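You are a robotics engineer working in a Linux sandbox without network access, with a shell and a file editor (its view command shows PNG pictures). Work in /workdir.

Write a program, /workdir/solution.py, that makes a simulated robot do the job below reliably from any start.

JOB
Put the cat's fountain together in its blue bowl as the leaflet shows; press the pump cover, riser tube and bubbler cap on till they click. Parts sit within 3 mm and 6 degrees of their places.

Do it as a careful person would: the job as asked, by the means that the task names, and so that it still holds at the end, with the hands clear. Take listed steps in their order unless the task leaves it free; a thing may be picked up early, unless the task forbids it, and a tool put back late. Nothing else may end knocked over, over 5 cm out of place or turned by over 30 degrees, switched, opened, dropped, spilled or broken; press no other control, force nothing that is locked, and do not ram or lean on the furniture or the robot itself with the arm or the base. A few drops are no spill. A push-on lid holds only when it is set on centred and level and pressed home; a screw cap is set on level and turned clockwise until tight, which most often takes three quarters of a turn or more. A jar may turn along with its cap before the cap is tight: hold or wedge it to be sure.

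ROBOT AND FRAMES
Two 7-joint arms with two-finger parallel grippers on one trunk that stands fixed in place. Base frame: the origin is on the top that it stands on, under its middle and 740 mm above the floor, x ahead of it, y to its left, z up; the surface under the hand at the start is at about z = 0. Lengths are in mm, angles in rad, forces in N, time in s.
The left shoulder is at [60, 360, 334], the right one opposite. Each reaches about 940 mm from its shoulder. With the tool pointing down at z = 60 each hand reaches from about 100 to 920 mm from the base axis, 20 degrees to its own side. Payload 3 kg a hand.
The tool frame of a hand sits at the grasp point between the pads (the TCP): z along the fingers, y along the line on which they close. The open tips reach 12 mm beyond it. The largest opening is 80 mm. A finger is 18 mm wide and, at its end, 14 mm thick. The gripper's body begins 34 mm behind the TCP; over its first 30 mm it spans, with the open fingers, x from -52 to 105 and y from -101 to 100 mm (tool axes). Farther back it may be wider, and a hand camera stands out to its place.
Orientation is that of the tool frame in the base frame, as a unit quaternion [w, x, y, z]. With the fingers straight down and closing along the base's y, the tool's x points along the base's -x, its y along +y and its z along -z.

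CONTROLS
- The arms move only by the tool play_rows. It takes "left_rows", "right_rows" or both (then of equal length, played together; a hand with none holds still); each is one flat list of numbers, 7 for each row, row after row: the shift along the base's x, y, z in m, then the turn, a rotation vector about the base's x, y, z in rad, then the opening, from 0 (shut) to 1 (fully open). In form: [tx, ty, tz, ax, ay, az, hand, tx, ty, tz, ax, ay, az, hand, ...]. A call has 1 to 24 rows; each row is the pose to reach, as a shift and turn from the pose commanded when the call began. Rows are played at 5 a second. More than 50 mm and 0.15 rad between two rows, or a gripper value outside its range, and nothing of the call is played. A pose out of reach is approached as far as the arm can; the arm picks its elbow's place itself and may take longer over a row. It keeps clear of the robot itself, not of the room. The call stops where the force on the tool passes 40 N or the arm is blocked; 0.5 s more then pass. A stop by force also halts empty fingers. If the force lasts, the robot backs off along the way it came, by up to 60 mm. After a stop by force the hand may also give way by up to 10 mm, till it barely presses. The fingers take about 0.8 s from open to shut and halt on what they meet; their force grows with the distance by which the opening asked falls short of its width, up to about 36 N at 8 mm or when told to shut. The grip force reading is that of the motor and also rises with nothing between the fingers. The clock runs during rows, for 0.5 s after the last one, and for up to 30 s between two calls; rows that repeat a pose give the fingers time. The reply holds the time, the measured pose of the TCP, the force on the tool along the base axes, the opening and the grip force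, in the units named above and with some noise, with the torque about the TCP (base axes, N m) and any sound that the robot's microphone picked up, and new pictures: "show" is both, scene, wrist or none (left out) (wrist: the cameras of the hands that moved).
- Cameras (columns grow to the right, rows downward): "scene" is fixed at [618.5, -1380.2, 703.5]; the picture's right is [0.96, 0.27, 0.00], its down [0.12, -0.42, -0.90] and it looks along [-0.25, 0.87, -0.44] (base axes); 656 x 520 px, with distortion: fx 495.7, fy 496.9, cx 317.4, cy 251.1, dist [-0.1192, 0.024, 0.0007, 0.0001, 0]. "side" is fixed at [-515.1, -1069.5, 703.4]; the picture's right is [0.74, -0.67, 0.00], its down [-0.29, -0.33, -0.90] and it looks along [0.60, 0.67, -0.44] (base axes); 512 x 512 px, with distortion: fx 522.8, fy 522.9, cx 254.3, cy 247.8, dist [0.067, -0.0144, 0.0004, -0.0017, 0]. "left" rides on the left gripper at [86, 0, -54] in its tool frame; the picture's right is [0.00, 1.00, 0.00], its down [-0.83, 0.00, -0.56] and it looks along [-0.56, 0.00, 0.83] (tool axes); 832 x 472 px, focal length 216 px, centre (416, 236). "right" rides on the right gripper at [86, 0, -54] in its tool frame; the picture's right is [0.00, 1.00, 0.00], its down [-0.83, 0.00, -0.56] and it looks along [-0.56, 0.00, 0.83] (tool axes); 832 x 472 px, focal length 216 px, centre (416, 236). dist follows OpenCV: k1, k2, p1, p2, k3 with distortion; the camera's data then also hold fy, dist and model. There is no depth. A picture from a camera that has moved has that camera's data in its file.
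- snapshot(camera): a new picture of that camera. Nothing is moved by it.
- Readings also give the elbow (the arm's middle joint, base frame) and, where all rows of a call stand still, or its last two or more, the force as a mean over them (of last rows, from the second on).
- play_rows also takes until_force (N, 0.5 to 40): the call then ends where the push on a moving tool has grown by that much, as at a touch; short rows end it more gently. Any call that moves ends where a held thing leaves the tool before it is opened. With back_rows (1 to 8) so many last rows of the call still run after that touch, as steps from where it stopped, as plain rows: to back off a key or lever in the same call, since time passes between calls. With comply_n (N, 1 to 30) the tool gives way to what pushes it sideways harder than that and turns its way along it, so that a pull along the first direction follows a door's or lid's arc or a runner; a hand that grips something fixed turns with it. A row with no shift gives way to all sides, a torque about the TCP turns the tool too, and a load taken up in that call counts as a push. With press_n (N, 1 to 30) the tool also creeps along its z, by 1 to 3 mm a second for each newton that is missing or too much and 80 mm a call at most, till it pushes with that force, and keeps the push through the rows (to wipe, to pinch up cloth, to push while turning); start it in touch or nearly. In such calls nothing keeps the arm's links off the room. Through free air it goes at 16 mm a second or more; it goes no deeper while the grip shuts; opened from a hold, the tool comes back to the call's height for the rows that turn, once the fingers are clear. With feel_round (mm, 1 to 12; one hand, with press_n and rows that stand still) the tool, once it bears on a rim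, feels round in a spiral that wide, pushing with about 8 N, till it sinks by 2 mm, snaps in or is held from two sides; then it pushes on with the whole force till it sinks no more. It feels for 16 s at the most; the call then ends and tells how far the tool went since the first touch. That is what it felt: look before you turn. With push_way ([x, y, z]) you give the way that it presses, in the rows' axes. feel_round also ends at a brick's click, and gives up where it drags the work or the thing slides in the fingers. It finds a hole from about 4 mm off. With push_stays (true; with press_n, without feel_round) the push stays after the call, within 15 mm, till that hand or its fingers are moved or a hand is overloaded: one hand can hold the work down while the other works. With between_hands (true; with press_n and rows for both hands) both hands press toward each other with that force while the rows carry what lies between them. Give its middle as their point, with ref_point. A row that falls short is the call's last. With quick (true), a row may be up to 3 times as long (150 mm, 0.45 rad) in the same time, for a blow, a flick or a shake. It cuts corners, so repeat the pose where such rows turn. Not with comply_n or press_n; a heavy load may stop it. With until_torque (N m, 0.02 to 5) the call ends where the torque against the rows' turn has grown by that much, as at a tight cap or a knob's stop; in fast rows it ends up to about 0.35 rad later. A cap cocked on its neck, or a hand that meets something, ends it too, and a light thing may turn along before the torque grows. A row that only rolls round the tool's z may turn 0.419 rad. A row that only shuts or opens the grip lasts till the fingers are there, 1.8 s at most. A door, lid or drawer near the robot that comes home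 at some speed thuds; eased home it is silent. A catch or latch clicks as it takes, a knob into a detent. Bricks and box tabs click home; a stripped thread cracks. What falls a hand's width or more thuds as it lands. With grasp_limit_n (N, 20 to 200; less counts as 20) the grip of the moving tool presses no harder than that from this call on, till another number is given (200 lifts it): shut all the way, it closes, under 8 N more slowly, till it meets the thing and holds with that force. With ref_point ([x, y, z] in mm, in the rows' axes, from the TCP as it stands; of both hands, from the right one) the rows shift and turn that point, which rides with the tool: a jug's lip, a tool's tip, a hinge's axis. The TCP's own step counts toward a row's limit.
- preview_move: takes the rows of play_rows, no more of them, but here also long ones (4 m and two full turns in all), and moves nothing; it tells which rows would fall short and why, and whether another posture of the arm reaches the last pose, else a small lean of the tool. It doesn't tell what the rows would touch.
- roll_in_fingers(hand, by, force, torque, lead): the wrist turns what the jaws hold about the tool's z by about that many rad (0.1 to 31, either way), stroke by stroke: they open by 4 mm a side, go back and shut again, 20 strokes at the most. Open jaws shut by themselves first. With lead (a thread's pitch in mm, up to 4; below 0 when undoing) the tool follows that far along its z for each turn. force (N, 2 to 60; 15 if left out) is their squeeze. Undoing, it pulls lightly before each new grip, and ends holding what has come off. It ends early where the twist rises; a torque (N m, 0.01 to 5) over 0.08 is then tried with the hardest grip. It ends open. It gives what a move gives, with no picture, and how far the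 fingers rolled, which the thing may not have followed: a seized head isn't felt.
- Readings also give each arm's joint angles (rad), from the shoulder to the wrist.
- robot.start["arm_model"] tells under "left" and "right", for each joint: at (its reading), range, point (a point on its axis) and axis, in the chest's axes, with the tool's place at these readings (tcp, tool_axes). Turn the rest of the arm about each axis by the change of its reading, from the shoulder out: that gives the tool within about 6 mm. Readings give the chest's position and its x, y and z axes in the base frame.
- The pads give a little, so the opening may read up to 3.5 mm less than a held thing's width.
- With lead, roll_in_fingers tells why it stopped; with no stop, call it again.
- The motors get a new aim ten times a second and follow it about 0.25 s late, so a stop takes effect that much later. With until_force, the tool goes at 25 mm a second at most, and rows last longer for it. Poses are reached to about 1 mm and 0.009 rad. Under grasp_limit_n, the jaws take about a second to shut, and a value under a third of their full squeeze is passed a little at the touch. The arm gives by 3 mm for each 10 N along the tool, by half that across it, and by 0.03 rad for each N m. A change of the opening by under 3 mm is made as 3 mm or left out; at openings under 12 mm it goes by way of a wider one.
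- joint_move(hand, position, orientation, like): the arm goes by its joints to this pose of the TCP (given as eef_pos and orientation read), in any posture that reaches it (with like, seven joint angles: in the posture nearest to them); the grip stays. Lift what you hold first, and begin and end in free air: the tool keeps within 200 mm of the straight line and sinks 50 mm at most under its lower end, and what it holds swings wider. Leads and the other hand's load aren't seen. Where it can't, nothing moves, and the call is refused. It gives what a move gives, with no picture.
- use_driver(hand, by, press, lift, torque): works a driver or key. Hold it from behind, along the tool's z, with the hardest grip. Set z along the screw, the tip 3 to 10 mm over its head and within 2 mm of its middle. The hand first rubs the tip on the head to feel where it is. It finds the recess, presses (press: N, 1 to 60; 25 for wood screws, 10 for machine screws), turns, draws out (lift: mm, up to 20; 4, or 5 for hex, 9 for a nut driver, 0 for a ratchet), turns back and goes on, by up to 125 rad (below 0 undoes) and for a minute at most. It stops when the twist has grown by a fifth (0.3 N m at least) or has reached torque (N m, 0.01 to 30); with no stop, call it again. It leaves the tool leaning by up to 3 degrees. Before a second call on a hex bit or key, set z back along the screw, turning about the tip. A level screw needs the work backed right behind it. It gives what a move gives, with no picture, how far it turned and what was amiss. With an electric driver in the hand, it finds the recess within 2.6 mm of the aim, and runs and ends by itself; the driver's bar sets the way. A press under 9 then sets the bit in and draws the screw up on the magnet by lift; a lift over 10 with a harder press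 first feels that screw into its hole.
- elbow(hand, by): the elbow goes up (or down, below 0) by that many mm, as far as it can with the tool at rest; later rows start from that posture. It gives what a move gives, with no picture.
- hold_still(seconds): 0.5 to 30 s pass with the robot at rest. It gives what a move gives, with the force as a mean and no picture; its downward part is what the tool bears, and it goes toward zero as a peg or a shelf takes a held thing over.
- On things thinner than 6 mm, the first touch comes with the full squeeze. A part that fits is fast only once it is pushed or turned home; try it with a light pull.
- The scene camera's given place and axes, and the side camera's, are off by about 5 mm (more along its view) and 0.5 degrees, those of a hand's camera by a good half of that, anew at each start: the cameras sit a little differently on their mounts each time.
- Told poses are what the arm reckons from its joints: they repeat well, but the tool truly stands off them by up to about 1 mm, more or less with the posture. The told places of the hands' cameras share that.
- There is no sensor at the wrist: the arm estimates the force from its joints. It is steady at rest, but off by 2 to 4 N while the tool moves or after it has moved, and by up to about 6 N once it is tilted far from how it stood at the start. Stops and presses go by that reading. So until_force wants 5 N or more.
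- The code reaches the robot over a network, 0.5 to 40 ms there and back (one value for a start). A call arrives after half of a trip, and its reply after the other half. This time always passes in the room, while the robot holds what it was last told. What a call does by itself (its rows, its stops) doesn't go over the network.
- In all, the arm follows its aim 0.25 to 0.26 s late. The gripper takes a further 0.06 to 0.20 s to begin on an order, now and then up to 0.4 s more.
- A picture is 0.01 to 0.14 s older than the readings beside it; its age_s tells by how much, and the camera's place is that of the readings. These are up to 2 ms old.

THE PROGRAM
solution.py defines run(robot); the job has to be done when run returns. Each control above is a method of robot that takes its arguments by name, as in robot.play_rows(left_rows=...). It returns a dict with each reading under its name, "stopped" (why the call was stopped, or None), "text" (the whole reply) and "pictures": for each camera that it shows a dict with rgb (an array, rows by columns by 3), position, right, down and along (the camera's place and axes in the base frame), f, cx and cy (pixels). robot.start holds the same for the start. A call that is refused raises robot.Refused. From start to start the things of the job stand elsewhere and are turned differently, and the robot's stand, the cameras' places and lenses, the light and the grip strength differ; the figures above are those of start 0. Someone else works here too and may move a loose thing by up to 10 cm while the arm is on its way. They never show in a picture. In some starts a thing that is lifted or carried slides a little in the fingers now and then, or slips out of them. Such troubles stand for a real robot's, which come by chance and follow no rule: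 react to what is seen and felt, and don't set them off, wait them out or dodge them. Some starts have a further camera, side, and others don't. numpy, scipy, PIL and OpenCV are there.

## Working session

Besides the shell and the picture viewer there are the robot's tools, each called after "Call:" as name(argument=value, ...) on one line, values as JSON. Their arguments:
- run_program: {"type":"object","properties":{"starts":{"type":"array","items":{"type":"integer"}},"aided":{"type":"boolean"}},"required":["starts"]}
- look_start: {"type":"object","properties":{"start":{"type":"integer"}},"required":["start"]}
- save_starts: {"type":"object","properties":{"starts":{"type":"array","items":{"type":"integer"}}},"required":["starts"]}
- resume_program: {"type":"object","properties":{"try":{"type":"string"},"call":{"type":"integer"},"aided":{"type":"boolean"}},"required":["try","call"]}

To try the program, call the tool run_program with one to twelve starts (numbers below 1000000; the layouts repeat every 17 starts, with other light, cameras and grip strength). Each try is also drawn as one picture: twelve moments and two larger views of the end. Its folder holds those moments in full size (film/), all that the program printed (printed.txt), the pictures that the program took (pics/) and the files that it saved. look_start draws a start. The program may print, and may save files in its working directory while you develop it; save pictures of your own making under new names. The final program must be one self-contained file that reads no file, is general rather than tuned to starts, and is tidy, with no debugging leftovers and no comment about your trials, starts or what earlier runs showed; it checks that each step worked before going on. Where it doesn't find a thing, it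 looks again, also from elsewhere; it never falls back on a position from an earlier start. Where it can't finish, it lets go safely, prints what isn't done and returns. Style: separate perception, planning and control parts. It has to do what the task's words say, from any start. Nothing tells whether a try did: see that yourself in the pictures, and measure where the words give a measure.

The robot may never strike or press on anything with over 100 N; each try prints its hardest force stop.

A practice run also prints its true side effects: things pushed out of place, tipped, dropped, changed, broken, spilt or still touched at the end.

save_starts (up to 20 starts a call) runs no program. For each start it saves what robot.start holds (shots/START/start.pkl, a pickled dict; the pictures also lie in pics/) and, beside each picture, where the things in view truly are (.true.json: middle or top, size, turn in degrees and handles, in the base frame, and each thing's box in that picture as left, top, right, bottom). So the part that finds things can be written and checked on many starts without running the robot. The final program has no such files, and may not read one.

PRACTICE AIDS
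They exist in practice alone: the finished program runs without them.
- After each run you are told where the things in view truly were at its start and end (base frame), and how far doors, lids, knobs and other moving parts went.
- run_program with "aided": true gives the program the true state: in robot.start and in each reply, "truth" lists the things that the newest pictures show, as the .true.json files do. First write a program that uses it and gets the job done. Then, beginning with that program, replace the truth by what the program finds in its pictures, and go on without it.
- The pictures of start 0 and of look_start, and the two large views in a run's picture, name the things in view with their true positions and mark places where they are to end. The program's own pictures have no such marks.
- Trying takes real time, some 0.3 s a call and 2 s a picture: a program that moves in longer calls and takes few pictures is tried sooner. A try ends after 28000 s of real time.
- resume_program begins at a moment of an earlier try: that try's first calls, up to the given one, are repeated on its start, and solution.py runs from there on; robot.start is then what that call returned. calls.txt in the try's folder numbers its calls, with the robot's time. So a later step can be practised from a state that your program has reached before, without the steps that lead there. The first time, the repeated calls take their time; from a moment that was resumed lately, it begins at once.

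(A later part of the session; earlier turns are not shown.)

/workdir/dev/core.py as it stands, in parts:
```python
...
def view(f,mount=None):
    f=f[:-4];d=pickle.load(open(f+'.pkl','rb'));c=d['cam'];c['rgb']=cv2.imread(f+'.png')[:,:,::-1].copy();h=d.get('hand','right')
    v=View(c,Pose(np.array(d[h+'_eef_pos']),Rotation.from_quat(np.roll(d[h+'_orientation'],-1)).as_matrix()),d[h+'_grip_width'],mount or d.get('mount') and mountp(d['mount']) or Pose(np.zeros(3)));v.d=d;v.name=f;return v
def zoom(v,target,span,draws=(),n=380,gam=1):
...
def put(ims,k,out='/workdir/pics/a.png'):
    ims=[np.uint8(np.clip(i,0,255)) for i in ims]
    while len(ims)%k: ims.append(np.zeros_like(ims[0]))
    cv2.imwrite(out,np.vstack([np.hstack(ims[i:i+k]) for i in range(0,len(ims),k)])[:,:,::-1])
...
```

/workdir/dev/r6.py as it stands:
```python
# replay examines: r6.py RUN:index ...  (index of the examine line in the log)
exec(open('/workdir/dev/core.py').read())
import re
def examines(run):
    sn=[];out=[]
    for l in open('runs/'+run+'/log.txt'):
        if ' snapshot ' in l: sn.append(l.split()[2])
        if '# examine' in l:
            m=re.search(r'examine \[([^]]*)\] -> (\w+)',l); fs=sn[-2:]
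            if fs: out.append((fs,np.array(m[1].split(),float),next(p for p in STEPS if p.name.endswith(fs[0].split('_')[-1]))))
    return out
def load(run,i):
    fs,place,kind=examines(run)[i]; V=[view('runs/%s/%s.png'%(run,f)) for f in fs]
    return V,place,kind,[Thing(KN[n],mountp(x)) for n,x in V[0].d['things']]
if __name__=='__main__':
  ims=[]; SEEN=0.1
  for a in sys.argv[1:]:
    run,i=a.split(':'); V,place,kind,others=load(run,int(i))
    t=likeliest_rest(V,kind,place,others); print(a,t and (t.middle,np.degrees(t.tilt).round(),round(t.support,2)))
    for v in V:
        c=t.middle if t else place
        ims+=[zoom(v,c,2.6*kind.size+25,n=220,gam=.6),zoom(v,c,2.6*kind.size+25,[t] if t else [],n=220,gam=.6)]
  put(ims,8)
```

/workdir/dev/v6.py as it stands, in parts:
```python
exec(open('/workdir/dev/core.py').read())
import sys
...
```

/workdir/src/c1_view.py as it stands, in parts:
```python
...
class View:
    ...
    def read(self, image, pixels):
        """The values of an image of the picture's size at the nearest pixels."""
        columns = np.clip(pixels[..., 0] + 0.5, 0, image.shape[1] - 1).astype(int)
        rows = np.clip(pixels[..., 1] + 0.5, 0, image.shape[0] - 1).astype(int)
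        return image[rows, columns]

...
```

Call:
run_program(starts=[514], aided=true)

```text
start 514: the program ran to its end; ended at 855 s after 682 calls; force stops 0; side effects: none; picture: runs/047_start514/film.png
truly, at the start (base frame, mm): fountain bowl middle [310.0, -350.0, 30.0], turned -90.0 degrees; pump motor middle [269.0, -221.0, 11.0], turned -97.0 degrees; impeller middle [143.0, -429.0, 18.0], turned -124.0 degrees; foam sleeve middle [222.0, -570.0, 13.0], turned -95.0 degrees; filter holder middle [375.0, -560.0, 11.0], turned -65.0 degrees; charcoal cartridge middle [149.0, -549.0, 8.0], turned -73.0 degrees; charcoal cartridge middle [148.0, -724.0, 8.0], turned -120.0 degrees; drinking disc middle [392.0, -137.0, 11.0], turned -86.0 degrees; spout cup middle [220.0, -71.0, 14.0], turned -93.0 degrees; pump cover middle [233.0, -164.0, 15.0], turned -102.0 degrees; riser tube middle [328.0, -719.0, 35.0], turned -89.0 degrees; bubbler cap middle [303.0, -775.0, 8.0], turned -75.0 degrees; white clothespin middle [235.0, 15.0, 8.0], turned 14.0 degrees; yellow t-shirt middle [416.0, 261.0, 2.0], its own corners (two of the hem, then the upper outer ends) [[166.0, 398.0, 2.0], [207.0, 67.0, 2.0], [561.0, 24.0, 3.0], [499.0, 525.0, 3.0]], the middle of its top edge [617.0, 285.0, 2.0], 100% lying open
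truly, at the end (base frame, mm): fountain bowl middle [310.0, -350.0, 30.0], turned -90.0 degrees; pump motor middle [269.0, -221.0, 11.0], turned -97.0 degrees; impeller middle [143.0, -429.0, 18.0], turned -124.0 degrees; foam sleeve middle [293.0, -480.0, 13.0], turned -113.0 degrees; filter holder middle [379.0, -560.0, 11.0], turned -68.0 degrees; charcoal cartridge middle [149.0, -549.0, 8.0], turned -73.0 degrees; charcoal cartridge middle [148.0, -724.0, 8.0], turned -120.0 degrees; drinking disc middle [392.0, -137.0, 11.0], turned -86.0 degrees; spout cup middle [220.0, -71.0, 14.0], turned -93.0 degrees; pump cover middle [233.0, -164.0, 15.0], turned -102.0 degrees; riser tube middle [328.0, -719.0, 35.0], turned -89.0 degrees; bubbler cap middle [303.0, -775.0, 8.0], turned -75.0 degrees; impeller stand middle [143.0, -429.0, 6.0], turned -124.0 degrees; yellow t-shirt middle [416.0, 261.0, 2.0], its own corners (two of the hem, then the upper outer ends) [[166.0, 398.0, 2.0], [207.0, 67.0, 2.0], [561.0, 24.0, 3.0], [499.0, 525.0, 3.0]], the middle of its top edge [617.0, 285.0, 2.0], 100% lying open; fountain leaflet middle [604.0, -414.0, 133.0], turned -90.0 degrees; white clothespin middle [235.0, 15.0, 8.0], turned 14.0 degrees
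pump motor: it is not where it was seen
[ 301.49865672 -497.36207456    3.49999994] [([301.0, -498.0, 15.0], 4), ([375.0, -560.0, 11.0], 0)]
A 47/47/3L 49/49/2 48/47/2L 42/49/2L 42/49/2L 47/47/2L 48/49/2L 48/48/2L 42/49/2L 48/48/3L 47/48/4L 48/48/0L 46/49/2L 46/49/2L 47/42/10L 48/49/2L 47/47/3L 49/49/2L 46/48/0L 47/47/3L 47/47/3L 47/48/2L 49/49/2L 46/49/0L 46/48/2L [([296.0, -487.0, 15.0], 4), ([375.0, -559.0, 11.0], 0)]
B 47/47/4L 46/48/2L 47/47/4L 44/49/2L 42/49/2L 42/49/0L 49/49/2L 48/47/2L 48/48/3L 46/42/11L 46/48/0L 41/49/2L 46/44/16L 48/48/2 48/48/0 48/48/0 48/48/0 48/48/0 48/48/0 49/49/0 49/49/0 48/48/0 48/48/0 48/48/0 48/48/0 [([298.0, -514.0, 16.0], 5), ([374.0, -560.0, 11.0], 0)]
A 46/48/2L 46/49/0L 42/49/1L 42/49/1L 46/48/0L 48/49/2L 47/47/3L 46/43/12L 46/50/5L 48/49/2 47/47/1L 48/48/0 48/48/0 48/48/0 48/48/0 48/48/0 48/48/0 48/48/0 48/48/0 48/48/0 48/48/0 48/48/0 48/48/0 48/48/0 48/48/0 [([296.0, -484.0, 15.0], 3), ([379.0, -560.0, 11.0], 0)]
B 47/49/2L 47/47/2L 46/42/10L 46/46/3L 47/47/3L 46/48/2L 47/42/11L 47/47/2L 47/48/2L 48/48/2L 42/49/2L 46/48/2L 48/48/3L 45/53/4L 46/49/0L 47/47/3L 48/48/2L 47/47/2L 47/47/3L 48/48/2L 48/48/2L 48/48/2L 47/47/3L 47/47/3L 47/47/2L [([295.0, -482.0, 13.0], 0), ([379.0, -560.0, 11.0], 0)]
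A 46/48/0L 42/49/2L 47/48/3L 47/48/4L 47/48/2L 48/49/2L 46/42/8L 42/49/2L 46/48/3L 46/49/2L 47/42/10L 49/49/3 46/46/2L 47/46/4L 46/49/0L 48/48/3L 44/52/11L 50/50/5 46/48/2L 42/49/4L 47/47/3L 47/49/0L 47/47/3L 47/47/3L 42/50/5L [([294.0, -481.0, 13.0], 0), ([379.0, -560.0, 11.0], 0)]
B 47/48/2L 47/47/3L 47/48/2L 47/47/3L 49/49/2 48/48/2L 46/43/12L 43/50/5L 46/48/1L 48/48/2L 46/48/2L 46/48/3L 46/48/2L 46/49/3L 48/48/2L 46/49/2L 47/47/3L 49/49/2 48/48/2L 46/49/1L 46/43/14L 46/42/11L 46/49/0L 47/47/3L 47/47/2L [([293.0, -480.0, 13.0], 0), ([379.0, -560.0, 11.0], 0)]
```

```bash
cd /workdir; for s in 513 514 519 526 522; do echo "== $s"; grep -n '#' runs/044_start$s/log.txt | grep -E 'DROP|TROUBLE|examine|confirm|staging|making' | tail -n 14 | cut -c1-230; done; cat dev/p7.py | head -40; cat dev/main.py
```

```text
== 513
506:   # !!!!! TROUBLE there is no way to grip it | last: bowl [ 280.1 -345.3    0.1] tilt0.0 s0.67; bowl [ 280.1 -345.3    0.1] tilt0.0 s0.67
529:   # confirm cartr [ 314.3 -394.8   42.4] tilt14.0 s0.87 T[316.0, -395.0] z38.0 t167 T[204.0, -673.0] z0.0 t0
533:   # staging None
534:   # making_room None
535:   # !!!!! TROUBLE there is no way to grip it | last: bowl [ 280.3 -345.1   -0.3] tilt0.0 s0.65; bowl [ 280.3 -345.1   -0.3] tilt0.0 s0.65
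558:   # confirm cartr [ 314.  -395.    42.4] tilt14.0 s0.85 T[316.0, -395.0] z38.0 t167 T[204.0, -673.0] z0.0 t0
562:   # staging None
563:   # making_room None
564:   # !!!!! TROUBLE there is no way to grip it | last: bowl [ 280.2 -345.3    0. ] tilt0.0 s0.65; bowl [ 280.2 -345.3    0. ] tilt0.0 s0.65
587:   # confirm cartr [ 314.2 -394.9   42.4] tilt14.0 s0.86 T[316.0, -395.0] z38.0 t167 T[204.0, -673.0] z0.0 t0
591:   # staging None
592:   # making_room None
593:   # !!!!! TROUBLE there is no way to grip it | last: bowl [ 280.4 -345.2   -0.2] tilt0.0 s0.65; bowl [ 280.4 -345.2   -0.2] tilt0.0 s0.65
594:   # !!!!! TROUBLE | last: bowl [ 280.4 -345.2   -0.2] tilt0.0 s0.65; bowl [ 280.4 -345.2   -0.2] tilt0.0 s0.65
== 514
1085:   # !!!!! TROUBLE there is no way to grip it | last: bowl [ 306.3 -350.     0.3] tilt0.0 s0.71; bowl [ 306.3 -350.     0.3] tilt0.0 s0.71
1108:   # confirm cartr [ 349.7 -301.9   38.3] tilt1.4 s0.77 T[350.0, -302.0] z39.0 t180 T[148.0, -724.0] z0.0 t0
1112:   # staging None
1113:   # making_room None
1114:   # !!!!! TROUBLE there is no way to grip it | last: bowl [ 306.2 -349.6    0.2] tilt0.0 s0.69; bowl [ 306.2 -349.6    0.2] tilt0.0 s0.69
1137:   # confirm cartr [ 350.1 -301.    38.2] tilt1.4 s0.80 T[350.0, -302.0] z39.0 t180 T[148.0, -724.0] z0.0 t0
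1141:   # staging None
1142:   # making_room None
1143:   # !!!!! TROUBLE there is no way to grip it | last: bowl [ 307.  -350.4    0.3] tilt0.0 s0.71; bowl [ 307.  -350.4    0.3] tilt0.0 s0.71
1166:   # confirm cartr [ 350.1 -301.2   38.2] tilt1.4 s0.81 T[350.0, -302.0] z39.0 t180 T[148.0, -724.0] z0.0 t0
1170:   # staging None
1171:   # making_room None
1172:   # !!!!! TROUBLE there is no way to grip it | last: bowl [ 307.1 -350.6    0.1] tilt0.0 s0.75; bowl [ 307.1 -350.6    0.1] tilt0.0 s0.75
1173:   # !!!!! TROUBLE | last: bowl [ 307.1 -350.6    0.1] tilt0.0 s0.75; bowl [ 307.1 -350.6    0.1] tilt0.0 s0.75
== 519
590:   # examine [ 311. -350.   24.] -> cover [ 312.6 -347.6    7.4] tilt17.5 s0.53 [ 311. -352.   21.] | T[295.0, -300.0] z-2.0 t135 cover 17s
597:   # confirm cover [ 312.  -348.1    7.4] tilt17.5 s0.52 T[295.0, -300.0] z-2.0 t135
602:   # staging None
603:   # making_room None
604:   # !!!!! TROUBLE there is no way to grip it | last: bowl [ 310.6 -350.1    0. ] tilt0.0 s0.74; bowl [ 310.6 -350.1    0. ] tilt0.0 s0.74
629:   # confirm cover [ 312.  -347.9    7.4] tilt17.5 s0.56 T[295.0, -300.0] z-2.0 t135
635:   # staging None
636:   # making_room None
637:   # !!!!! TROUBLE there is no way to grip it | last: bowl [ 310.6 -350.4   -0. ] tilt0.0 s0.75; bowl [ 310.6 -350.4   -0. ] tilt0.0 s0.75
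662:   # confirm cover [ 311.8 -347.5    7.4] tilt17.5 s0.54 T[295.0, -300.0] z-2.0 t135
668:   # staging None
669:   # making_room None
670:   # !!!!! TROUBLE there is no way to grip it | last: bowl [ 310.6 -350.5   -0.2] tilt0.0 s0.73; bowl [ 310.6 -350.5   -0.2] tilt0.0 s0.73
671:   # !!!!! TROUBLE | last: bowl [ 310.6 -350.5   -0.2] tilt0.0 s0.73; bowl [ 310.6 -350.5   -0.2] tilt0.0 s0.73
== 526
413:   # !!!!! TROUBLE there is no way to grip it | last: bowl [ 313.6 -353.2    0.5] tilt0.0 s0.74; bowl [ 313.6 -353.2    0.5] tilt0.0 s0.74
441:   # examine [ 318. -399.    5.] -> tube [ 288.1 -416.6   14. ] tilt88.2 s0.84 [ 318. -399.   15.] | T[319.0, -398.0] z3.0 t90 tube 14s
446:   # staging None
447:   # making_room None
448:   # !!!!! TROUBLE there is no way to grip it | last: bowl [ 313.7 -353.1    0.5] tilt0.0 s0.71; bowl [ 313.7 -353.1    0.5] tilt0.0 s0.71
477:   # examine [ 318. -399.    5.] -> tube [ 288.1 -416.8   14.4] tilt89.4 s0.85 [ 318. -399.   15.] | T[319.0, -398.0] z3.0 t90 tube 15s
483:   # staging None
484:   # making_room None
485:   # !!!!! TROUBLE there is no way to grip it | last: bowl [ 313.9 -353.5    0.5] tilt0.0 s0.74; bowl [ 313.9 -353.5    0.5] tilt0.0 s0.74
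514:   # examine [ 318. -399.    5.] -> tube [ 287.7 -417.    13.7] tilt88.5 s0.83 [ 318. -400.   15.] | T[319.0, -398.0] z3.0 t90 tube 14s
520:   # staging None
521:   # making_room None
522:   # !!!!! TROUBLE there is no way to grip it | last: bowl [ 313.8 -353.4    0.2] tilt0.0 s0.74; bowl [ 313.8 -353.4    0.2] tilt0.0 s0.74
523:   # !!!!! TROUBLE | last: bowl [ 313.8 -353.4    0.2] tilt0.0 s0.74; bowl [ 313.8 -353.4    0.2] tilt0.0 s0.74
== 522
635:   # examine [ 386. -612.   -0.] -> cap [ 385.5 -613.6    4.5] tilt0.5 s0.77 [ 386. -614.   12.] | T[359.0, -648.0] z75.0 t1 cap 8s
642:   # confirm cap [ 385.4 -613.9    4.4] tilt0.5 s0.76 T[359.0, -648.0] z75.0 t1
706:   # !!!!! TROUBLE it does not go into its seat | last: bowl [ 313.3 -345.8   -0.2] tilt0.0 s0.72; cup [ 313.8 -345.2   75.8] tilt0.0 s0.64
748:   # confirm cap [ 385.4 -615.4    4.2] tilt0.0 s0.82 T[385.0, -615.0] z0.0 t180
812:   # !!!!! TROUBLE it does not go into its seat | last: bowl [ 313.5 -346.    -0. ] tilt0.0 s0.74; cup [ 314.1 -345.3   76. ] tilt0.0 s0.69
852:   # confirm cap [ 384.5 -616.5    4.2] tilt0.0 s0.78 T[385.0, -616.0] z0.0 t180
915:   # !!!!! TROUBLE it does not go into its seat | last: bowl [ 313.3 -345.9    0.1] tilt0.0 s0.70; cup [ 313.7 -345.3   76.1] tilt0.0 s0.67
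955:   # confirm cap [ 384.1 -617.7    4.2] tilt0.0 s0.78 T[384.0, -617.0] z0.0 t180
1019:   # !!!!! TROUBLE it does not go into its seat | last: bowl [ 313.4 -345.8   -0.1] tilt0.0 s0.74; cup [ 314.  -345.4   75.9] tilt0.0 s0.69
1060:   # confirm cap [ 383.7 -619.3    4.2] tilt0.0 s0.80 T[384.0, -619.0] z0.0 t180
1124:   # !!!!! TROUBLE it does not go into its seat | last: bowl [ 313.3 -345.6   -0.1] tilt0.0 s0.75; cup [ 314.  -344.9   75.9] tilt0.0 s0.66
1163:   # confirm cap [ 383.4 -620.6    4.2] tilt0.0 s0.80 T[383.0, -620.0] z1.0 t180
1227:   # !!!!! TROUBLE it does not go into its seat | last: bowl [ 313.4 -345.8   -0.2] tilt0.0 s0.74; cup [ 313.9 -345.1   75.8] tilt0.0 s0.71
1228:   # !!!!! TROUBLE | last: bowl [ 313.4 -345.8   -0.2] tilt0.0 s0.74; cup [ 313.9 -345.1   75.8] tilt0.0 s0.71
import sys; A=sys.argv[1:]; sys.argv=sys.argv[:1]
exec(open('dev/p1.py').read())
rng=np.random.default_rng(int(A[0]))
for case in range(int(A[1])):
    s=rng.integers(17); tb,P,H,K=world(s); near=np.array([0,0,0,2.8,2.7,-.3,0])
    k=rng.choice([0,1,2,3,4,6,9,10]); p=STEPS[k]
    try:
        for q in STEPS[:k]:
            th=[t for t in tb.loose if t.kind is q]; tb.fitted.append(Thing(q,tb.seat_of(q))); th and tb.loose.remove(th[0])
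        th=[t for t in tb.loose if t.kind is p][0]; tb.loose.remove(th)
    except IndexError: continue
    while 1:
        at=th.pose.at*(1,1,0)+rng.random()*(tb.fitted[0].pose.at-th.pose.at)*(1,1,0)+np.r_[rng.normal(size=2)*50,0]
        if gap_to_rings(at[None]+3*UP,[solid(r[0],r[1],r[3],r[5]) for r in H.around(80).rings]+P.foot[1:])>p.size+2: break
    th=Thing(p,p.resting(at,rng.random()*6.28,np.radians(rng.choice(p.rests[1:])))); tb.loose.append(th)
    out=[s,p.name,at[:2].round(),'R%d'%apart(at,P.foot_centre),'t%d'%round(np.degrees(th.tilt))]; t0=time.time()
    for step in range(5):
        if not th.fallen: out.append('OK' if H.fitting(th,near) else 'NOFIT'); break
        d=H.staging(th,near)
        if not d:
            sh=H.making_room(th,near); out.append('room %s'%(sh if sh is None else sh[:2].round()))
            if sh is None: out.append('FAIL'); break
            tb.move_bowl(tb.fitted[0].pose.at+sh); continue
        l=lambda st:round(lean_of(Pose(0*UP,turn_about(2,-heading_of(st.frame.carrying(d.grip).axes))@st.frame.carrying(d.grip).axes)))
        new=Thing(p,d.put.frame); out.append('[%d>%d t%d d%d]'%(l(d.take),l(d.put),round(np.degrees(new.tilt)),apart(new.middle,th.middle)))
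        tb.loose.remove(th); th=new if new.fallen else Thing(p,upright(new.spot)); tb.loose.append(th)
    print(*out,'%.0fs'%(time.time()-t0),flush=True)

# ---- development only: logging of the job ----
import functools, traceback, sys
def tshort(t):
    if t is None: return None
    if isinstance(t, Thing): return '%s %s tilt%.1f s%.2f' % (t.kind.name.split()[-1][:5], np.round(t.pose.at, 1), np.degrees(t.tilt), t.support)
    if isinstance(t, Pose): return str(np.round(t.at, 1))
    if isinstance(t, Transfer): return 'lean %.0f h %.0f %.0f roll %.0f put %s q %s %s' % (np.degrees(np.arctan2(t.grip.axes[0, 2], -t.grip.axes[2, 2])), np.degrees(yaw_of(t.take.frame)), np.degrees(yaw_of(t.put.frame)), np.degrees(np.arccos(t.take.frame.axes[2, 2].clip(-1, 1))), np.round(t.put.frame.at), t.take.joints, t.put.joints)
    if isinstance(t, (list, tuple)): return '; '.join(str(tshort(u)) for u in t)
    return str(t)[:60]
REC = [None]; JOB = [None]
def logged(owner, name, show=None, tag=False):
    f = getattr(owner, name) if owner else globals()[name]
    @functools.wraps(f)
    def g(*a, **k):
        r = REC[0]
        if tag: r.tag = name + '_' + (JOB[0].to_do[0].name.split()[-1] if JOB[0].to_do else '')
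        t0 = time.time(); out = f(*a, **k)
        if show: r.note(name, show(out, *a), *(['%.0fs' % (time.time() - t0)] if time.time() - t0 > 3 else []))
        return out
    setattr(owner, name, g) if owner else globals().__setitem__(name, g)
def tr(kind):
    T = REC[0].truth; ns = ['c1', 'c2'] if kind is CARTRIDGE else ['fountain bowl'] if kind is BOWL else [kind.name]
    return ' '.join('T%s z%s t%s' % (T[n]['centre'][:2], T[n]['foot_top_z'][0], T[n].get('tilt')) for n in ns if n in T)
_look = Job.look
def look(s):
    r = REC[0]; r.extra = dict(mount=m6(s.mount).tolist(), held=s.held and (s.held.kind.name, m6(s.held.pose).tolist()),
        things=[(t.kind.name, m6(t.pose).tolist()) for t in s.table.things()])
    r.tag = sys._getframe(1 + 2 * (sys._getframe(1).f_code.co_name == 'look_from' and sys._getframe(2).f_code.co_name == 'view_of')).f_code.co_name + '_' + (s.to_do[0].name.split()[-1] if s.to_do else '')
    return _look(s)
Job.look = look
_sight = sight; LAST = []
def sight(*a, **k):
    out = _sight(*a, **k); LAST.append(out); del LAST[:-5]; return out
logged(None, 'calibrate', lambda o, *a: '%s %s' % (m6(o[0]), tshort(o[1])))
logged(Survey, 'inventory', lambda o, *a: tshort(o))
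logged(Handling, 'fitting', lambda o, s, t, *a: '===== %s %s' % (tshort(t), tshort(o)))
logged(Handling, 'staging', lambda o, *a: tshort(o))
logged(Handling, 'making_room', lambda o, *a: o)
logged(Job, 'slide_bowl', lambda o, s, *a: tshort(LAST[-2:]) + tr(BOWL))
logged(Planner, 'route', lambda o, s, a, b, ar, lv=False: '%s %s' % (o and len(o), lv))
logged(Job, 'examine', lambda o, s, g: '%s -> %s %s | %s %s' % (g.spot.round(), tshort(o), o and o.middle.round(), tr(g.kind), g.kind.name.split()[-1]))
logged(Job, 'confirm', lambda o, *a: tshort(o) + ' ' + tr(o.kind))
logged(Job, 'watch_held', lambda o, s, v: '%s in grip %s %s s%.2f %.2f' % (o.kind.name.split()[-1][:5], s.grip.carrying(s.held.pose).at, tiltof(s.grip.carrying(s.held.pose)), LAST[-2].support, LAST[-1].support))
logged(Job, 'aim', lambda o, s: tshort(o) + ' | ' + tshort([l for l in LAST[-3:] if l.kind.name != s.held.kind.name]))
logged(Job, 'check_seated', lambda o, s, l: tshort([x for x in LAST if x.kind is l.kind]) + ' ' + tr(l.kind))
_T = Trouble.__init__
def _init(s, *a):
    _T(s, *a); REC[0] and REC[0].note('!!!!! TROUBLE', *a, '| last:', tshort(LAST[-2:]))
Trouble.__init__ = _init
_install = Job.install
def install(s):
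    save(s, 'pre'); _install(s)
    if len(s.table.fitted) > UPTO: raise StopIteration
def save(s, tag):
    pickle.dump(dict(mount=m6(s.mount), fitted=[(t.kind.name, m6(t.pose)) for t in s.table.fitted], loose=[(t.kind.name, m6(t.pose)) for t in s.table.loose], leaflet_x=s.table.leaflet_x, at_bowl=s.at_bowl), open('state_%d_%d.pkl' % (len(s.table.fitted) - 1, REC[0].n), 'wb'))
Job.install = install
UPTO = 99
def run(robot):
    REC[0] = Recorder(robot); JOB[0] = j = Job(REC[0]); t0 = time.time()
    try: j.run()
    except StopIteration: pass
    except Exception: print(traceback.format_exc()[-900:])
    print('real %.0f s, robot %.0f s' % (time.time() - t0, REC[0].state['time']))
```

```bash
cd /workdir && cat dev/r10.py; cat src/c3_survey.py; for s in 513 514; do grep -n '#' runs/044_start$s/log.txt | grep -E 'DROP|examine|check_seated' | tail -n 5 | cut -c1-230; done
```

```text
__name__='x'; exec(open('/workdir/dev/r7.py').read())
R=pickle.load(open('dev/ex.pkl','rb'))
def w(i):
    run,fs,place,name,T,A=R[i]; V,o=loadcase(run,fs); k=KN[name]; t0=time.time()
    t=likeliest_rest(V,Thing(k,k.resting(place,0.,0.)),o)
    return i,name.split()[-1][:5],apart(place,np.array(T)),T,t and (t.middle.round(),round(np.degrees(t.tilt)),round(t.support,2),round(merit(V,t,o),2),good(t,T)),round(time.time()-t0)
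from multiprocessing import Pool
import __main__; __main__.w=w; w.__module__='__main__'
idx=list(map(int,sys.argv[1:])) or range(len(R))
with Pool(2) as p: out=p.map(w,idx,1)
n=0
for i,name,d,T,r,s in out:
    if r and r[-1] and not sys.argv[1:]: n+=1
    elif r or d<32 or sys.argv[1:]: print(i,name,'d%.0f'%d,T,r and [str(x) for x in r],s,'s')
print('good',n,'max time',max(o[-1] for o in out))


def agreed(fits, within=5):
    """Of the fits to single pictures, the best pair that tells the same place, as one thing."""
    def backing(fit):
        return max((other.support for other in fits
                    if other is not fit and np.linalg.norm(other.middle - fit.middle) < within), default=0.0)

    best = max(fits, key=lambda fit: fit.support + 0.9 * backing(fit))
    return replace(best, support=(best.support + backing(best)) / 2)


def lacking(kinds, things):
    return list((Counter(kinds) - Counter(thing.kind for thing in things)).elements())


class Survey:
    """Finds things on the table in several pictures from above."""
    STEP = 5.0
    FOUND = 0.5
    SURE = 0.7

    def __init__(self, views, foot, leaflet_x=None):
        self.views = views
        eyes = np.array([view.camera.at[:2] for view in views])
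        ticks = [np.arange(low, high, self.STEP) for low, high in zip(eyes.min(0) - 240, eyes.max(0) + 260)]
        self.places = np.stack(np.meshgrid(*ticks, [0.0], indexing="ij"), -1)[:, :, 0]
        self.seen = [view.in_sight(self.places.reshape(-1, 3)).reshape(self.places.shape[:2]) for view in views]
        self.bare = self._map([view.likeness(WOOD) for view in views]) > 0.3
        self.leaflet_x = leaflet_x or self._paper_edge(foot[0] + 200)
        self.room = np.minimum(apart(self.places, foot) - 65, self.leaflet_x - self.places[..., 0])

    def _paper_edge(self, beyond):
        """The x short of which the table is free of the leaflet, which stands across it."""
        paper = ~self.bare & (self._map([view.likeness(WHITE) for view in self.views]) > 0.3)
        long_edge = minimum_filter(paper & (self.places[..., 0] > beyond), (1, int(230 / self.STEP)), mode="constant")
        return self.places[long_edge, 0].min(initial=self.places[-1, 0, 0]) - 2 * self.STEP

    def _map(self, images):
        """For each place on the table, the highest value in the pictures that show it."""
        values = [view.read(image, view.project(self.places)) for view, image in zip(self.views, images)]
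        return np.multiply(values, self.seen).max(axis=0)

    def unexplained(self, known):
        """The places where the table is not seen bare, though no known thing hides it."""
        places = self.places[~self.bare]
        for thing in known:
            places = places[apart(places, thing.middle) > thing.kind.shape.radius + thing.kind.shape.height / 2]
        return places

    def _nearest_views(self, place, known):
        """The three nearest views, those with a free line of sight first."""
        solids = [(other.kind.shape.body, other.pose) for other in known]
        return sorted(self.views, key=lambda view: np.linalg.norm(view.camera.at - place)
                      - 400 * view.in_sight(place + circle(15, 8), solids).mean())[:3]

    def check(self, guess, known, span=3.0):
        """What the nearest pictures make of a thing that is thought to be near a place."""
        return agreed([sight([view], guess, (span, span, 0), (2, 2, 0, 0, 0), known, True)
                       for view in self._nearest_views(guess.pose.at, known)])

    def _peaks(self, kind, known, places, scores):
        """The free places that score highest in the three best views: (score, place), the best first."""
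        radius = kind.shape.radius
        scores = np.sort(np.multiply(scores, self.seen), axis=0)
        scores = gaussian_filter(scores[-3:].mean(axis=0), radius / 4 / self.STEP) * (self.room > radius - 5)
        for other in known:
            scores *= apart(places, other.middle) > other.kind.shape.radius + radius - 12
        peaks = (scores == maximum_filter(scores, int(3 + radius / 4))) & (scores > 0.2 * scores.max())
        return sorted(zip(scores[peaks], places[peaks]), key=lambda peak: -peak[0])[:14]

    def _upright_peaks(self, kind, known):
        """Places that have a kind's colour, with wood or bowl round it."""
        inside = np.vstack([circle(radius - 2.5, share * top, 6) for radius, top in kind.bulk for share in (0.2, 0.8)])
        outside = circle(kind.shape.radius + 14, 0)
        return self._peaks(kind, known, self.places, [
            view.mean_round(view.likeness(kind.colour), self.places, inside)
            * (0.25 + view.mean_round(view.ground, self.places, outside)) for view in self.views])

    def traces(self, kind, known, earlier_views, clutter):
        """Places on the table or on something wide that have a kind's colour, above all if it is new there.

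        Where the earlier pictures showed clutter, only what is new counts.
        """
        places, core = self.places.copy(), min(kind.shape.radius, kind.shape.height / 2)
        for other in known:
            if other.kind.wide:
                on_it = apart(places, other.middle) < other.kind.shape.radius - 5
                places[on_it, 2] = np.maximum(places[on_it, 2], other.pose.at[2] + 5)
        inside = np.vstack([circle(0.6 * kind.size, core, 6), circle(0.3 * kind.size, 1.4 * core, 3)])
        changes = [(view, view.novelty(earlier_views)) for view in self.views]
        images = [np.sqrt(view.likeness(kind.colour)) * (0.05 + change) * (1 - view.ground) for view, change in changes]
        scores = [view.mean_round(image, places, inside) for view, image in zip(self.views, images)]
        small = [other for other in known if not other.kind.wide]
        return [place for _, place in self._peaks(kind, small, places, scores)
                if apart(clutter, place).min(initial=np.inf) > 8
                or max(shown(view, change, place + inside, []) for view, change in changes) > 0.2]

    def find_bowl(self):
        """The bowl or None, as well as a camera that is not yet calibrated tells."""
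        for _, place in self._upright_peaks(BOWL, [])[:3]:
            seen = agreed([sight([view], Thing(BOWL, upright(place)), (24, 24, 9), (3, 3, 3, 2, 2))
                           for view in self._nearest_views(place, [])], 14)
            if seen.support > SEEN:
                return Thing(BOWL, upright(seen.pose.at * (1, 1, 0)), seen.support)
        return None

    def _candidates(self, kind, known, wanted):
        """Upright things of a kind that the pictures bear out, each with its merit."""
        found = []
        for score, place in self._upright_peaks(kind, known):
            thing = self.check(Thing(kind, upright(place)), known, 9 + kind.shape.radius / 3)
            if GLIMPSED < thing.support < self.SURE:
                thing = max(thing, self.check(thing, known), key=lambda fit: fit.support)
            if thing.support > self.FOUND:
                found.append((thing.support + 0.5 * min(score, 0.5), thing))
            if sum(other.support > self.SURE for _, other in found) >= wanted:
                break
        return found

    def inventory(self, kinds, expected, fitted, unsure=None):
        """The loose things of these kinds: those that are still where expected, and upright ones found anew.

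        The unsure kind may have fallen, and is not looked for on the table, as these pictures could mistake its way up.
        """
        found = [thing for thing in expected if self.check(thing, fitted).support > self.FOUND]
        missing = lacking(kinds, found)
        found += self.find([kind for kind in missing if kind not in (IMPELLER, unsure)], fitted + found)
        if IMPELLER in missing:
            in_stands = [self.check(Thing(IMPELLER, thing.pose.carrying(IN_STAND)), fitted + [thing], 0)
                         for thing in found if thing.kind is STAND]
            found += [thing for thing in in_stands if thing.support > self.FOUND]
        return found

    def find(self, kinds, known):
        """As many as can be found of the listed kinds of thing, the large ones first."""
        found, missing = [], list(kinds)
        for wide in (True, False):
            group = [kind for kind in dict.fromkeys(kinds) if kind.wide == wide]
            offers = [offer for kind in group for offer in self._candidates(kind, known + found, kinds.count(kind))]
            for _, thing in sorted(offers, key=lambda offer: -offer[0]):
                if thing.kind in missing and not any(thing.overlaps(other) for other in found):
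                    found.append(thing)
                    missing.remove(thing.kind)
        return found
307:   # examine [ 409. -518.  -13.] -> tube [ 426.4 -512.9   11.7] tilt67.5 s0.86 [ 403. -535.   25.] | T[402.0, -536.0] z0.0 t67 tube 40s
359:   # check_seated tube [ 280.1 -344.8   43.3] tilt0.3 s0.83; tube [ 280.1 -344.8   43.4] tilt0.3 s0.83 T[279.0, -346.0] z43.0 t0
388:   # check_seated holde [ 280.4 -345.5   35.4] tilt0.1 s0.81; holde [ 280.4 -345.5   35.4] tilt0.1 s0.81 T[280.0, -346.0] z36.0 t0
405:   # DROP charcoal cartridge [ 265. -423.  104.]
436:   # examine [ 309. -384.   41.] -> cartr [ 314.1 -395.1   42.4] tilt14.0 s0.86 [ 316. -395.   50.] | T[316.0, -395.0] z38.0 t167 T[204.0, -673.0] z0.0 t0 cartridge 10s
870:   # examine [ 461. -315.   -1.] -> tube [ 493.4 -328.6   10.1] tilt90.6 s0.90 [ 463. -311.   10.] | T[463.0, -311.0] z-4.0 t90 tube 9s
925:   # check_seated tube [ 271.7 -329.9   43. ] tilt0.2 s0.86; tube [ 271.6 -329.9   42.9] tilt0.1 s0.84 T[272.0, -330.0] z43.0 t0
965:   # check_seated holde [ 307.2 -350.7   35.2] tilt0.2 s0.81; holde [ 307.2 -350.7   35.2] tilt0.2 s0.81 T[307.0, -351.0] z36.0 t0
982:   # DROP charcoal cartridge [ 340. -296.  109.]
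1016:   # examine [ 344. -318.   41.] -> cartr [ 349.9 -301.3   38.4] tilt1.4 s0.78 [ 350. -301.   46.] | T[350.0, -302.0] z39.0 t180 T[148.0, -724.0] z0.0 t0 cartridge 10s
```

```bash
cd /workdir && cat dev/r7.py | head -40; ls dev/r*.py; head -30 dev/r9.py 2>/dev/null; sed -n 425,437p runs/044_start513/log.txt | cut -c1-120; sed -n 1005,1017p runs/044_start514/log.txt | cut -c1-120;  sed -n 622,636p runs/044_start522/log.txt | cut -c1-120; sed -n 578,591p runs/044_start519/log.txt | cut -c1-120
```

```text
# all recorded examines with truth: candidates with support and outline match -> dev/ex.pkl
exec(open('/workdir/dev/r6.py').read().split("if __name__")[0])
def cases():
    for run in sorted(glob.glob('runs/02[45]*')+glob.glob('runs/02[7-9]*')+glob.glob('runs/03*')):
        run=run[5:]; sn=[]; seen=[]
        for l in open('runs/'+run+'/log.txt'):
            if ' snapshot ' in l: sn.append(l.split()[2])
            elif 'inventory' in l or 'TROUBLE' in l or 'watch_held' in l: sn=[]
            if '# examine' in l:
                m=re.search(r'examine \[([^]]*)\]',l); fs=sn[-2:]; sn=[]
                T=[(float(a),float(b),float(c or 0) if c!='None' else 0.) for a,b,c in re.findall(r'T\[([-\d.]+), ([-\d.]+)\] z[-\d.]+ t(\w*)',l)]
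                place=np.array(m[1].split(),float)
                if not fs or not T: continue
                key=(fs[0].split('_')[-1],*np.round(place[:2]/6),*np.round(np.ravel(T)/4))
                if key in seen: continue
                seen.append(key)
                yield run,fs,place,next(p for p in STEPS if p.name.endswith(key[0])),min(T,key=lambda t:apart(np.array(t),place))
def loadcase(run,fs):
    V=[view('runs/%s/%s.png'%(run,f)) for f in fs]; return V,[Thing(KN[n],mountp(x)) for n,x in V[0].d['things']]
def good(t,T): return apart(t.middle,np.array(T))<5 and abs(np.degrees(t.tilt)-T[2])<22
def one(c):
    run,fs,place,part,T=c; V,others=loadcase(run,fs); views=V
    guesses = [part.resting(place, heading, tilt) for tilt in np.radians(part.rests) for heading in (np.arange(0, 2 * np.pi, 4.5 / part.size) if np.sin(tilt) > 0.1 else [0.0])]
    span = 8 + min(part.size, 40) / 2
    om=lambda t: np.mean([outline_match(v,t,others) for v in V])
    rough = [best_shift(views, part.shape.body, pose, (span, span, 0), others) for pose in guesses]
    rough=[(p,m,om(Thing(part,p))) for p,m in rough]
    pick=set(np.argsort([-r[1] for r in rough])[:8])|set(np.argsort([-r[1]-.5*r[2] for r in rough])[:8])
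    out=[]
    for k in pick:
        f=sight(views, Thing(part, rough[k][0]), (3, 3, 5), (2, 2, 2, 10, 10), others, True)
        g=sight(views, f, (0, 0, 0), (2, 2, 2, 10, 10), others)
        out.append([(rough[k][1],rough[k][2],x.support,om(x),any(has_its_colour(v,x,others) for v in V),good(x,T),*x.middle,np.degrees(x.tilt)) for x in (f,g)])
    return (run,fs,place,part.name,T,np.array(out))
if __name__=='__main__':
    from multiprocessing import Pool
    C=list(cases()); print(len(C),flush=True)
    def w(i): return one(C[i])
    with Pool(2) as p: R=p.map(w,range(len(C)),1)
    pickle.dump(R,open('dev/ex.pkl','wb'))
dev/r1.py
dev/r10.py
dev/r11.py
dev/r2.py
dev/r3.py
dev/r4.py
dev/r6.py
dev/r7.py
dev/r8.py
dev/r9.py
dev/rec.py
__name__='x'; exec(open('/workdir/dev/r7.py').read())
R=pickle.load(open('dev/ex.pkl','rb')); ims=[]
for i in map(int,sys.argv[1:]):
    run,fs,place,name,T,A=R[i]; V,o=loadcase(run,fs); k=KN[name]
    c=np.r_[T[:2],15] if apart(place,np.array(T))<40 else place
    print(i,run,place,T)
    for v in (V*2)[:2]: ims.append(zoom(v,c,130,n=210,gam=.7)); cv2.putText(ims[-1],str(i),(3,14),0,.5,(255,255,0))
put(ims,6)
300 snapshot s300_look_from_cartridge
   # route 1 False
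301 joint_move r t 473.1 [183.4, -46.9, 187.1] q [0.04, -0.08, 1.1, 2.49, 0.17, 1.28, 0.06] F [0.6, 0.3, -0.2] w 80.1 0.
302 snapshot s302_look_from_cartridge
   # inventory disc [ 398.8 -119.4   -0. ] tilt0.0 s0.85; cup [ 139.3 -136.7   -0. ] tilt0.0 s0.90; cap [ 217.5 -737.8  
   # route 1 False
303 joint_move r t 476.9 [342.3, -325.8, 112.2] q [-0.13, 0.21, 0.53, 2.58, -0.6, 1.31, -0.16] F [-1.6, 1.5, 0.5] w 80.1
304 snapshot s304_look_from_cartridge
   # route 1 False
305 joint_move r t 479.1 [356.5, -430.8, 112.1] q [-0.61, 0.27, 0.19, 2.43, 0.26, 1.34, 0.2] F [-0.6, 0.8, 2.2] w 80.1 0
306 snapshot s306_look_from_cartridge
   # examine [ 309. -384.   41.] -> cartr [ 314.1 -395.1   42.4] tilt14.0 s0.86 [ 316. -395.   50.] | T[316.0, -395.0] z
   # fitting ===== cartr [ 314.1 -395.1   42.4] tilt14.0 s0.86 None
714 joint_move r t 1055.7 [193.8, -56.2, 187.1] q [0.58, -0.09, 0.46, 2.55, 0.28, 1.24, 0.24] F [-1.1, -1.6, 2.3] w 80.0
715 snapshot s715_look_from_cartridge
   # inventory disc [ 391.7 -136.2   -0. ] tilt0.0 s0.84; cup [220.7 -70.3  -0. ] tilt0.0 s0.90; cap [ 302.6 -775.1   -0
   # route 2 False
716 joint_move r t 1059.4 [408.7, -184.9, 181.9] q [-0.0, 0.1, 0.17, 2.43, 0.7, 1.29, 0.26] F [-2.8, -1.3, 3.2] w 80.0 0
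717 joint_move r t 1060.7 [361.0, -383.1, 112.2] q [-0.3, 0.16, -0.14, 2.63, 0.75, 1.21, 0.27] F [-1.6, -1.5, 2.1] w 80.
718 snapshot s718_look_from_cartridge
   # route 2 False
719 joint_move r t 1063.0 [366.6, -336.3, 126.1] q [0.2, 0.25, -0.06, 2.4, -0.08, 1.4, -0.14] F [-2.5, -2.3, 2.8] w 80.0
720 joint_move r t 1064.8 [390.8, -271.5, 112.3] q [0.36, 0.35, 0.06, 2.29, -0.31, 1.42, -0.16] F [0.5, -2.4, 2.2] w 80.
721 snapshot s721_look_from_cartridge
   # examine [ 344. -318.   41.] -> cartr [ 349.9 -301.3   38.4] tilt1.4 s0.78 [ 350. -301.   46.] | T[350.0, -302.0] z3
   # fitting ===== cartr [ 349.9 -301.3   38.4] tilt1.4 s0.78 None
435 joint_move r t 653.8 [360.4, -118.2, 186.9] q [0.53, 0.05, 0.02, 2.4, 0.3, 1.24, 0.35] F [-0.6, -3.5, -1.4] w 79.6 0
436 snapshot s436_look_from_cap
   # route 1 False
437 joint_move r t 655.3 [193.1, -56.4, 186.9] q [0.56, -0.09, 0.48, 2.54, 0.28, 1.24, 0.24] F [-1.6, -2.1, -0.8] w 79.6
438 snapshot s438_look_from_cap
   # inventory stand [ 197.5 -479.5    0. ] tilt0.0 s0.71
   # route 1 False
439 joint_move r t 658.9 [382.4, -605.4, 92.2] q [-0.27, 0.13, -0.35, 2.7, 0.14, 0.32, 0.3] F [-0.5, -1.3, -0.9] w 79.6 
440 snapshot s440_look_from_cap
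   # route 2 False
441 joint_move r t 660.8 [379.1, -732.5, 152.0] q [-0.37, 0.11, -0.46, 2.57, 0.16, 0.26, -0.34] F [0.9, -1.6, 0.3] w 79.
442 joint_move r t 662.1 [379.0, -611.3, 92.4] q [-0.33, 0.13, -0.31, 2.7, 0.11, 0.33, -0.75] F [-2.3, -2.5, -0.5] w 79.
443 snapshot s443_look_from_cap
   # examine [ 386. -612.   -0.] -> cap [ 385.5 -613.6    4.5] tilt0.5 s0.77 [ 386. -614.   12.] | T[359.0, -648.0] z75.
   # fitting ===== cap [ 385.5 -613.6    4.5] tilt0.5 s0.77 lean 0 h 90 -0 roll 1 put [ 313. -346.  105.] q [ 0.33  0.49
393 joint_move r t 739.6 [185.5, -772.2, 188.4] q [-0.27, -0.16, -0.97, 2.59, -0.54, 0.71, -0.7] F [-0.5, -1.7, 0.3] w 7
394 joint_move r t 741.6 [-8.7, -530.9, 93.3] q [-0.94, -0.27, -1.1, 2.98, -0.39, 0.93, 0.21] F [0.5, -2.3, -1.5] w 79.5
395 snapshot s395_look_from_cover
   # examine [   1. -491.    0.] -> None None | T[295.0, -300.0] z-2.0 t135 cover 11s
   # route 1 False
396 joint_move r t 744.1 [147.0, -541.4, 104.3] q [-0.63, -0.08, -0.71, 2.88, 0.23, 1.03, 0.21] F [-1.3, -1.6, -1.5] w 7
397 joint_move r t 745.8 [310.8, -415.4, 97.8] q [-0.28, 0.1, -0.36, 2.79, 0.84, 1.13, 0.2] F [-0.5, -3.4, -0.5] w 79.5 
398 snapshot s398_look_from_cover
   # route 2 False
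399 joint_move r t 747.4 [345.8, -376.4, 121.1] q [-0.07, 0.02, -0.18, 2.69, 0.4, 1.08, 0.16] F [-1.8, -2.8, -1.0] w 79.
400 joint_move r t 749.0 [367.1, -317.2, 97.8] q [0.29, 0.34, -0.02, 2.37, -0.21, 1.36, -0.12] F [-1.3, -2.8, 1.7] w 79.
401 snapshot s401_look_from_cover
   # examine [ 311. -350.   24.] -> cover [ 312.6 -347.6    7.4] tilt17.5 s0.53 [ 311. -352.   21.] | T[295.0, -300.0] z
   # fitting ===== cover [ 312.6 -347.6    7.4] tilt17.5 s0.53 None
```

```bash
cd /workdir && cat > dev/r12.py <<'EOF'
exec(open('/workdir/dev/core.py').read())
C=[('044_start513',['s304_look_from_cartridge','s306_look_from_cartridge'],(316,-395,50)),
('044_start514',['s718_look_from_cartridge','s721_look_from_cartridge'],(350,-302,47)),
('044_start522',['s440_look_from_cap','s443_look_from_cap'],(386,-614,8)),
('044_start519',['s398_look_from_cover','s401_look_from_cover'],(303,-320,18))]
ims=[]
for run,fs,c in C:
    for f in fs: ims.append(zoom(view('runs/%s/%s.png'%(run,f)),c,130 if 'cover' in f else 80,n=300,gam=.8))
put(ims,4)
EOF
python3 dev/r12.py; sed -n 1,140p src/c1_view.py
```

```text
# ======================================================================================
# Perception
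# ======================================================================================

def sample(image, pixels):
    """Values of an image at an array of (column, row) places."""
    flat = pixels.reshape(-1, 2).astype(np.float32)
    padded = np.vstack([flat, np.zeros((-len(flat) % 1000, 2), np.float32)]).reshape(-1, 1000, 2)
    values = cv2.remap(image, padded, None, cv2.INTER_CUBIC, borderMode=cv2.BORDER_REPLICATE)
    return values.reshape(-1, image.shape[2])[:len(flat)].reshape(pixels.shape[:-1] + (-1,))


class View:
    """One picture of a hand camera, with the state of the hand that took it."""
    LAST_FREE_ROW = 412
    GRIPPER_BODY = np.s_[-30:-8, 250:-250]

    def __init__(self, picture, tool, opening, mount):
        axes = np.column_stack([picture["right"], picture["down"], picture["along"]])
        self.told = Pose(np.array(picture["position"], float), Rotation.from_matrix(axes).as_matrix())
        self.mount_at(mount)
        self.tool, self.opening = tool, opening
        self.focal, self.centre = picture["f"], np.array([picture["cx"], picture["cy"]]) - 0.5
        self.rgb = picture["rgb"].astype(np.float32)
        self.light = self.rgb ** 2
        smooth = cv2.GaussianBlur(self.rgb, (0, 0), 0.7)
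        across, down = cv2.Sobel(smooth, -1, 1, 0) / 8, cv2.Sobel(smooth, -1, 0, 1) / 8
        energy = (across ** 2 + down ** 2).sum(-1)
        doubled_angle = ((across + 1j * down) ** 2).sum(-1)
        self.edge_field = (doubled_angle / (energy + 0.6 * cv2.blur(energy, (5, 5)) + 6)).astype(np.complex64)

    def mount_at(self, mount):
        """Place the camera by its true pose in its told one."""
        self.camera = self.told.carrying(mount)

    @cached_property
    def tint(self):
        """For each pixel, its colour as the catalogue gives colours."""
        smooth = cv2.GaussianBlur(self.rgb, (0, 0), 0.8) + 8
        red, green, blue = np.log(smooth / np.median(smooth[self.GRIPPER_BODY], axis=(0, 1))).transpose(2, 0, 1)
        return np.dstack([red - green, blue - green, (red + green + blue) / 3])

    def likeness(self, colour):
        """For each pixel, how near it comes to a colour: from 0 to 1."""
        middle, spread = np.float32(colour)
        return np.exp(-0.5 * (((self.tint - middle) / spread) ** 2).sum(-1))

    @cached_property
    def ground(self):
        """For each pixel, how much it looks like the table or the bowl."""
        return np.maximum(self.likeness(WOOD), self.likeness(BLUE))

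    def novelty(self, earlier_views):
        """For each pixel, how much it differs from an earlier picture from the same place, if any: from 0 to 1."""
        earlier = next((view for view in earlier_views if np.linalg.norm(view.camera.at - self.camera.at) < 8), None)
        if not earlier:
            return np.zeros(self.rgb.shape[:2])
        pixels = np.dstack(np.indices(self.rgb.shape[:2])[::-1])
        rays = np.dstack([(pixels - self.centre) / self.focal, np.ones(pixels.shape[:2])])
        change = self.tint - sample(earlier.tint, earlier.project(self.camera.to_outer(rays * self.camera.at[2])))
        change -= np.median(change, axis=(0, 1))
        return minimum_filter(1 - np.exp(-((change / np.float32((0.15, 0.15, 0.2))) ** 2).sum(-1)), 3)

    def read(self, image, pixels):
        """The values of an image of the picture's size at the nearest pixels."""
        columns = np.clip(pixels[..., 0] + 0.5, 0, image.shape[1] - 1).astype(int)
        rows = np.clip(pixels[..., 1] + 0.5, 0, image.shape[0] - 1).astype(int)
        return image[rows, columns]

    def mean_round(self, image, places, offsets):
        """For each place, the mean of an image at some points round it."""
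        return self.read(image, self.project(places[..., None, :] + offsets)).mean(-1)

    def pixels(self, points_in_camera):
        return points_in_camera[..., :2] / np.maximum(points_in_camera[..., 2:], 1) * self.focal + self.centre

    def project(self, points):
        return self.pixels(self.camera.to_inner(points))

    def in_frame(self, pixels):
        return ((pixels > 3) & (pixels < (self.rgb.shape[1] - 4, self.LAST_FREE_ROW))).all(-1)

    def in_sight(self, points, solids=()):
        """Which points are in the picture, hidden neither by the fingers nor by any (shape, pose)."""
        seen = self.in_frame(self.project(points))
        ranges = np.linalg.norm(points - self.camera.at, axis=1)
        rays = (points - self.camera.at) / ranges[:, None]
        eye, slopes = self.tool.to_inner(self.camera.at), rays @ self.tool.axes + 1e-9
        for low, high in FINGER_BOXES:
            box = np.array([low, high]) + (0, self.opening / 2, 0) + [[-1.5], [1.5]]
            for corners in (box, box * (1, -1, 1)):
                crossings = (corners[:, None] - eye) / slopes
                seen &= crossings.min(0).max(1) > np.minimum(crossings.max(0).min(1), ranges)
        for shape, pose in solids:
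            size = np.hypot(shape.radius, shape.height / 2)
            middle = pose.to_outer(shape.height / 2 * UP) - self.camera.at
            near = seen & (np.linalg.norm(np.cross(rays, middle), axis=1) < size)
            steps = np.minimum((rays[near] @ middle)[:, None] + np.arange(-size, size, 1.0), ranges[near, None] - 0.3)
            along = np.float32(rays[near] @ pose.axes)[:, None] * np.maximum(steps, 0, dtype=np.float32)[..., None]
            seen[near] = ~shape.contains(np.float32(pose.to_inner(self.camera.at)) + along).any(1)
        return seen

    def edges_of(self, shape, pose, others=(), spacing=3.0):
        """The visible edge points of a shape, some pixels apart, and their tangents; in its frame."""
        eye = pose.to_inner(self.camera.at)
        points, tangents = shape.edges(eye, spacing * np.linalg.norm(eye) / self.focal)
        solids = [(shape, pose)] + [(other.kind.shape.body, other.pose) for other in others]
        seen = self.in_sight(pose.to_outer(points), solids)
        return points[seen], tangents[seen]

    def normals(self, points, tangents):
        """The pixels of edge points, and the direction across the edge there."""
        pixels = self.project(points)
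        along = unit(self.project(points + 0.1 * tangents) - pixels)
        return pixels, along[:, ::-1] * (1, -1)

    def edge_match(self, pixels, normals):
        """How well the picture has edges at these pixels, across these normals: from -1 to 1."""
        return (self.read(self.edge_field, pixels) * (normals @ (1, -1j)) ** 2).real

    def nearest_edges(self, pixels, normals, reach):
        """How far along each normal the likeliest edge lies, and how distinct it is (0 to 1)."""
        offsets = np.arange(-reach - 1, reach + 1.01, 0.25)
        line = pixels[:, None] + normals[:, None] * offsets[:, None]
        light = sum(sample(self.light, line + k * normals[:, None, ::-1] * (1, -1)) for k in (-1, 0, 1)) / 3
        level = np.sqrt(np.maximum(light, 1)).mean(axis=1, keepdims=True)
        contrast = np.linalg.norm((light[:, 4:] - light[:, :-4]) / (2 * level + 10), axis=-1)
        before, peak, after = contrast[:, :-2], contrast[:, 1:-1], contrast[:, 2:]
        offsets = offsets[3:-3]
        merit = peak * ((peak > before) & (peak >= after)) * np.exp(-(offsets / reach) ** 2)
        best = np.arange(len(pixels)), merit.argmax(1)
        nudge = (after - before)[best] / np.maximum(2 * (2 * peak - before - after)[best], 1e-6)
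        distinct = peak[best] ** 2 / (peak[best] ** 2 + 50) * (merit[best] > 0)
        return offsets[best[1]] + 0.25 * np.clip(nudge, -1, 1), distinct
```

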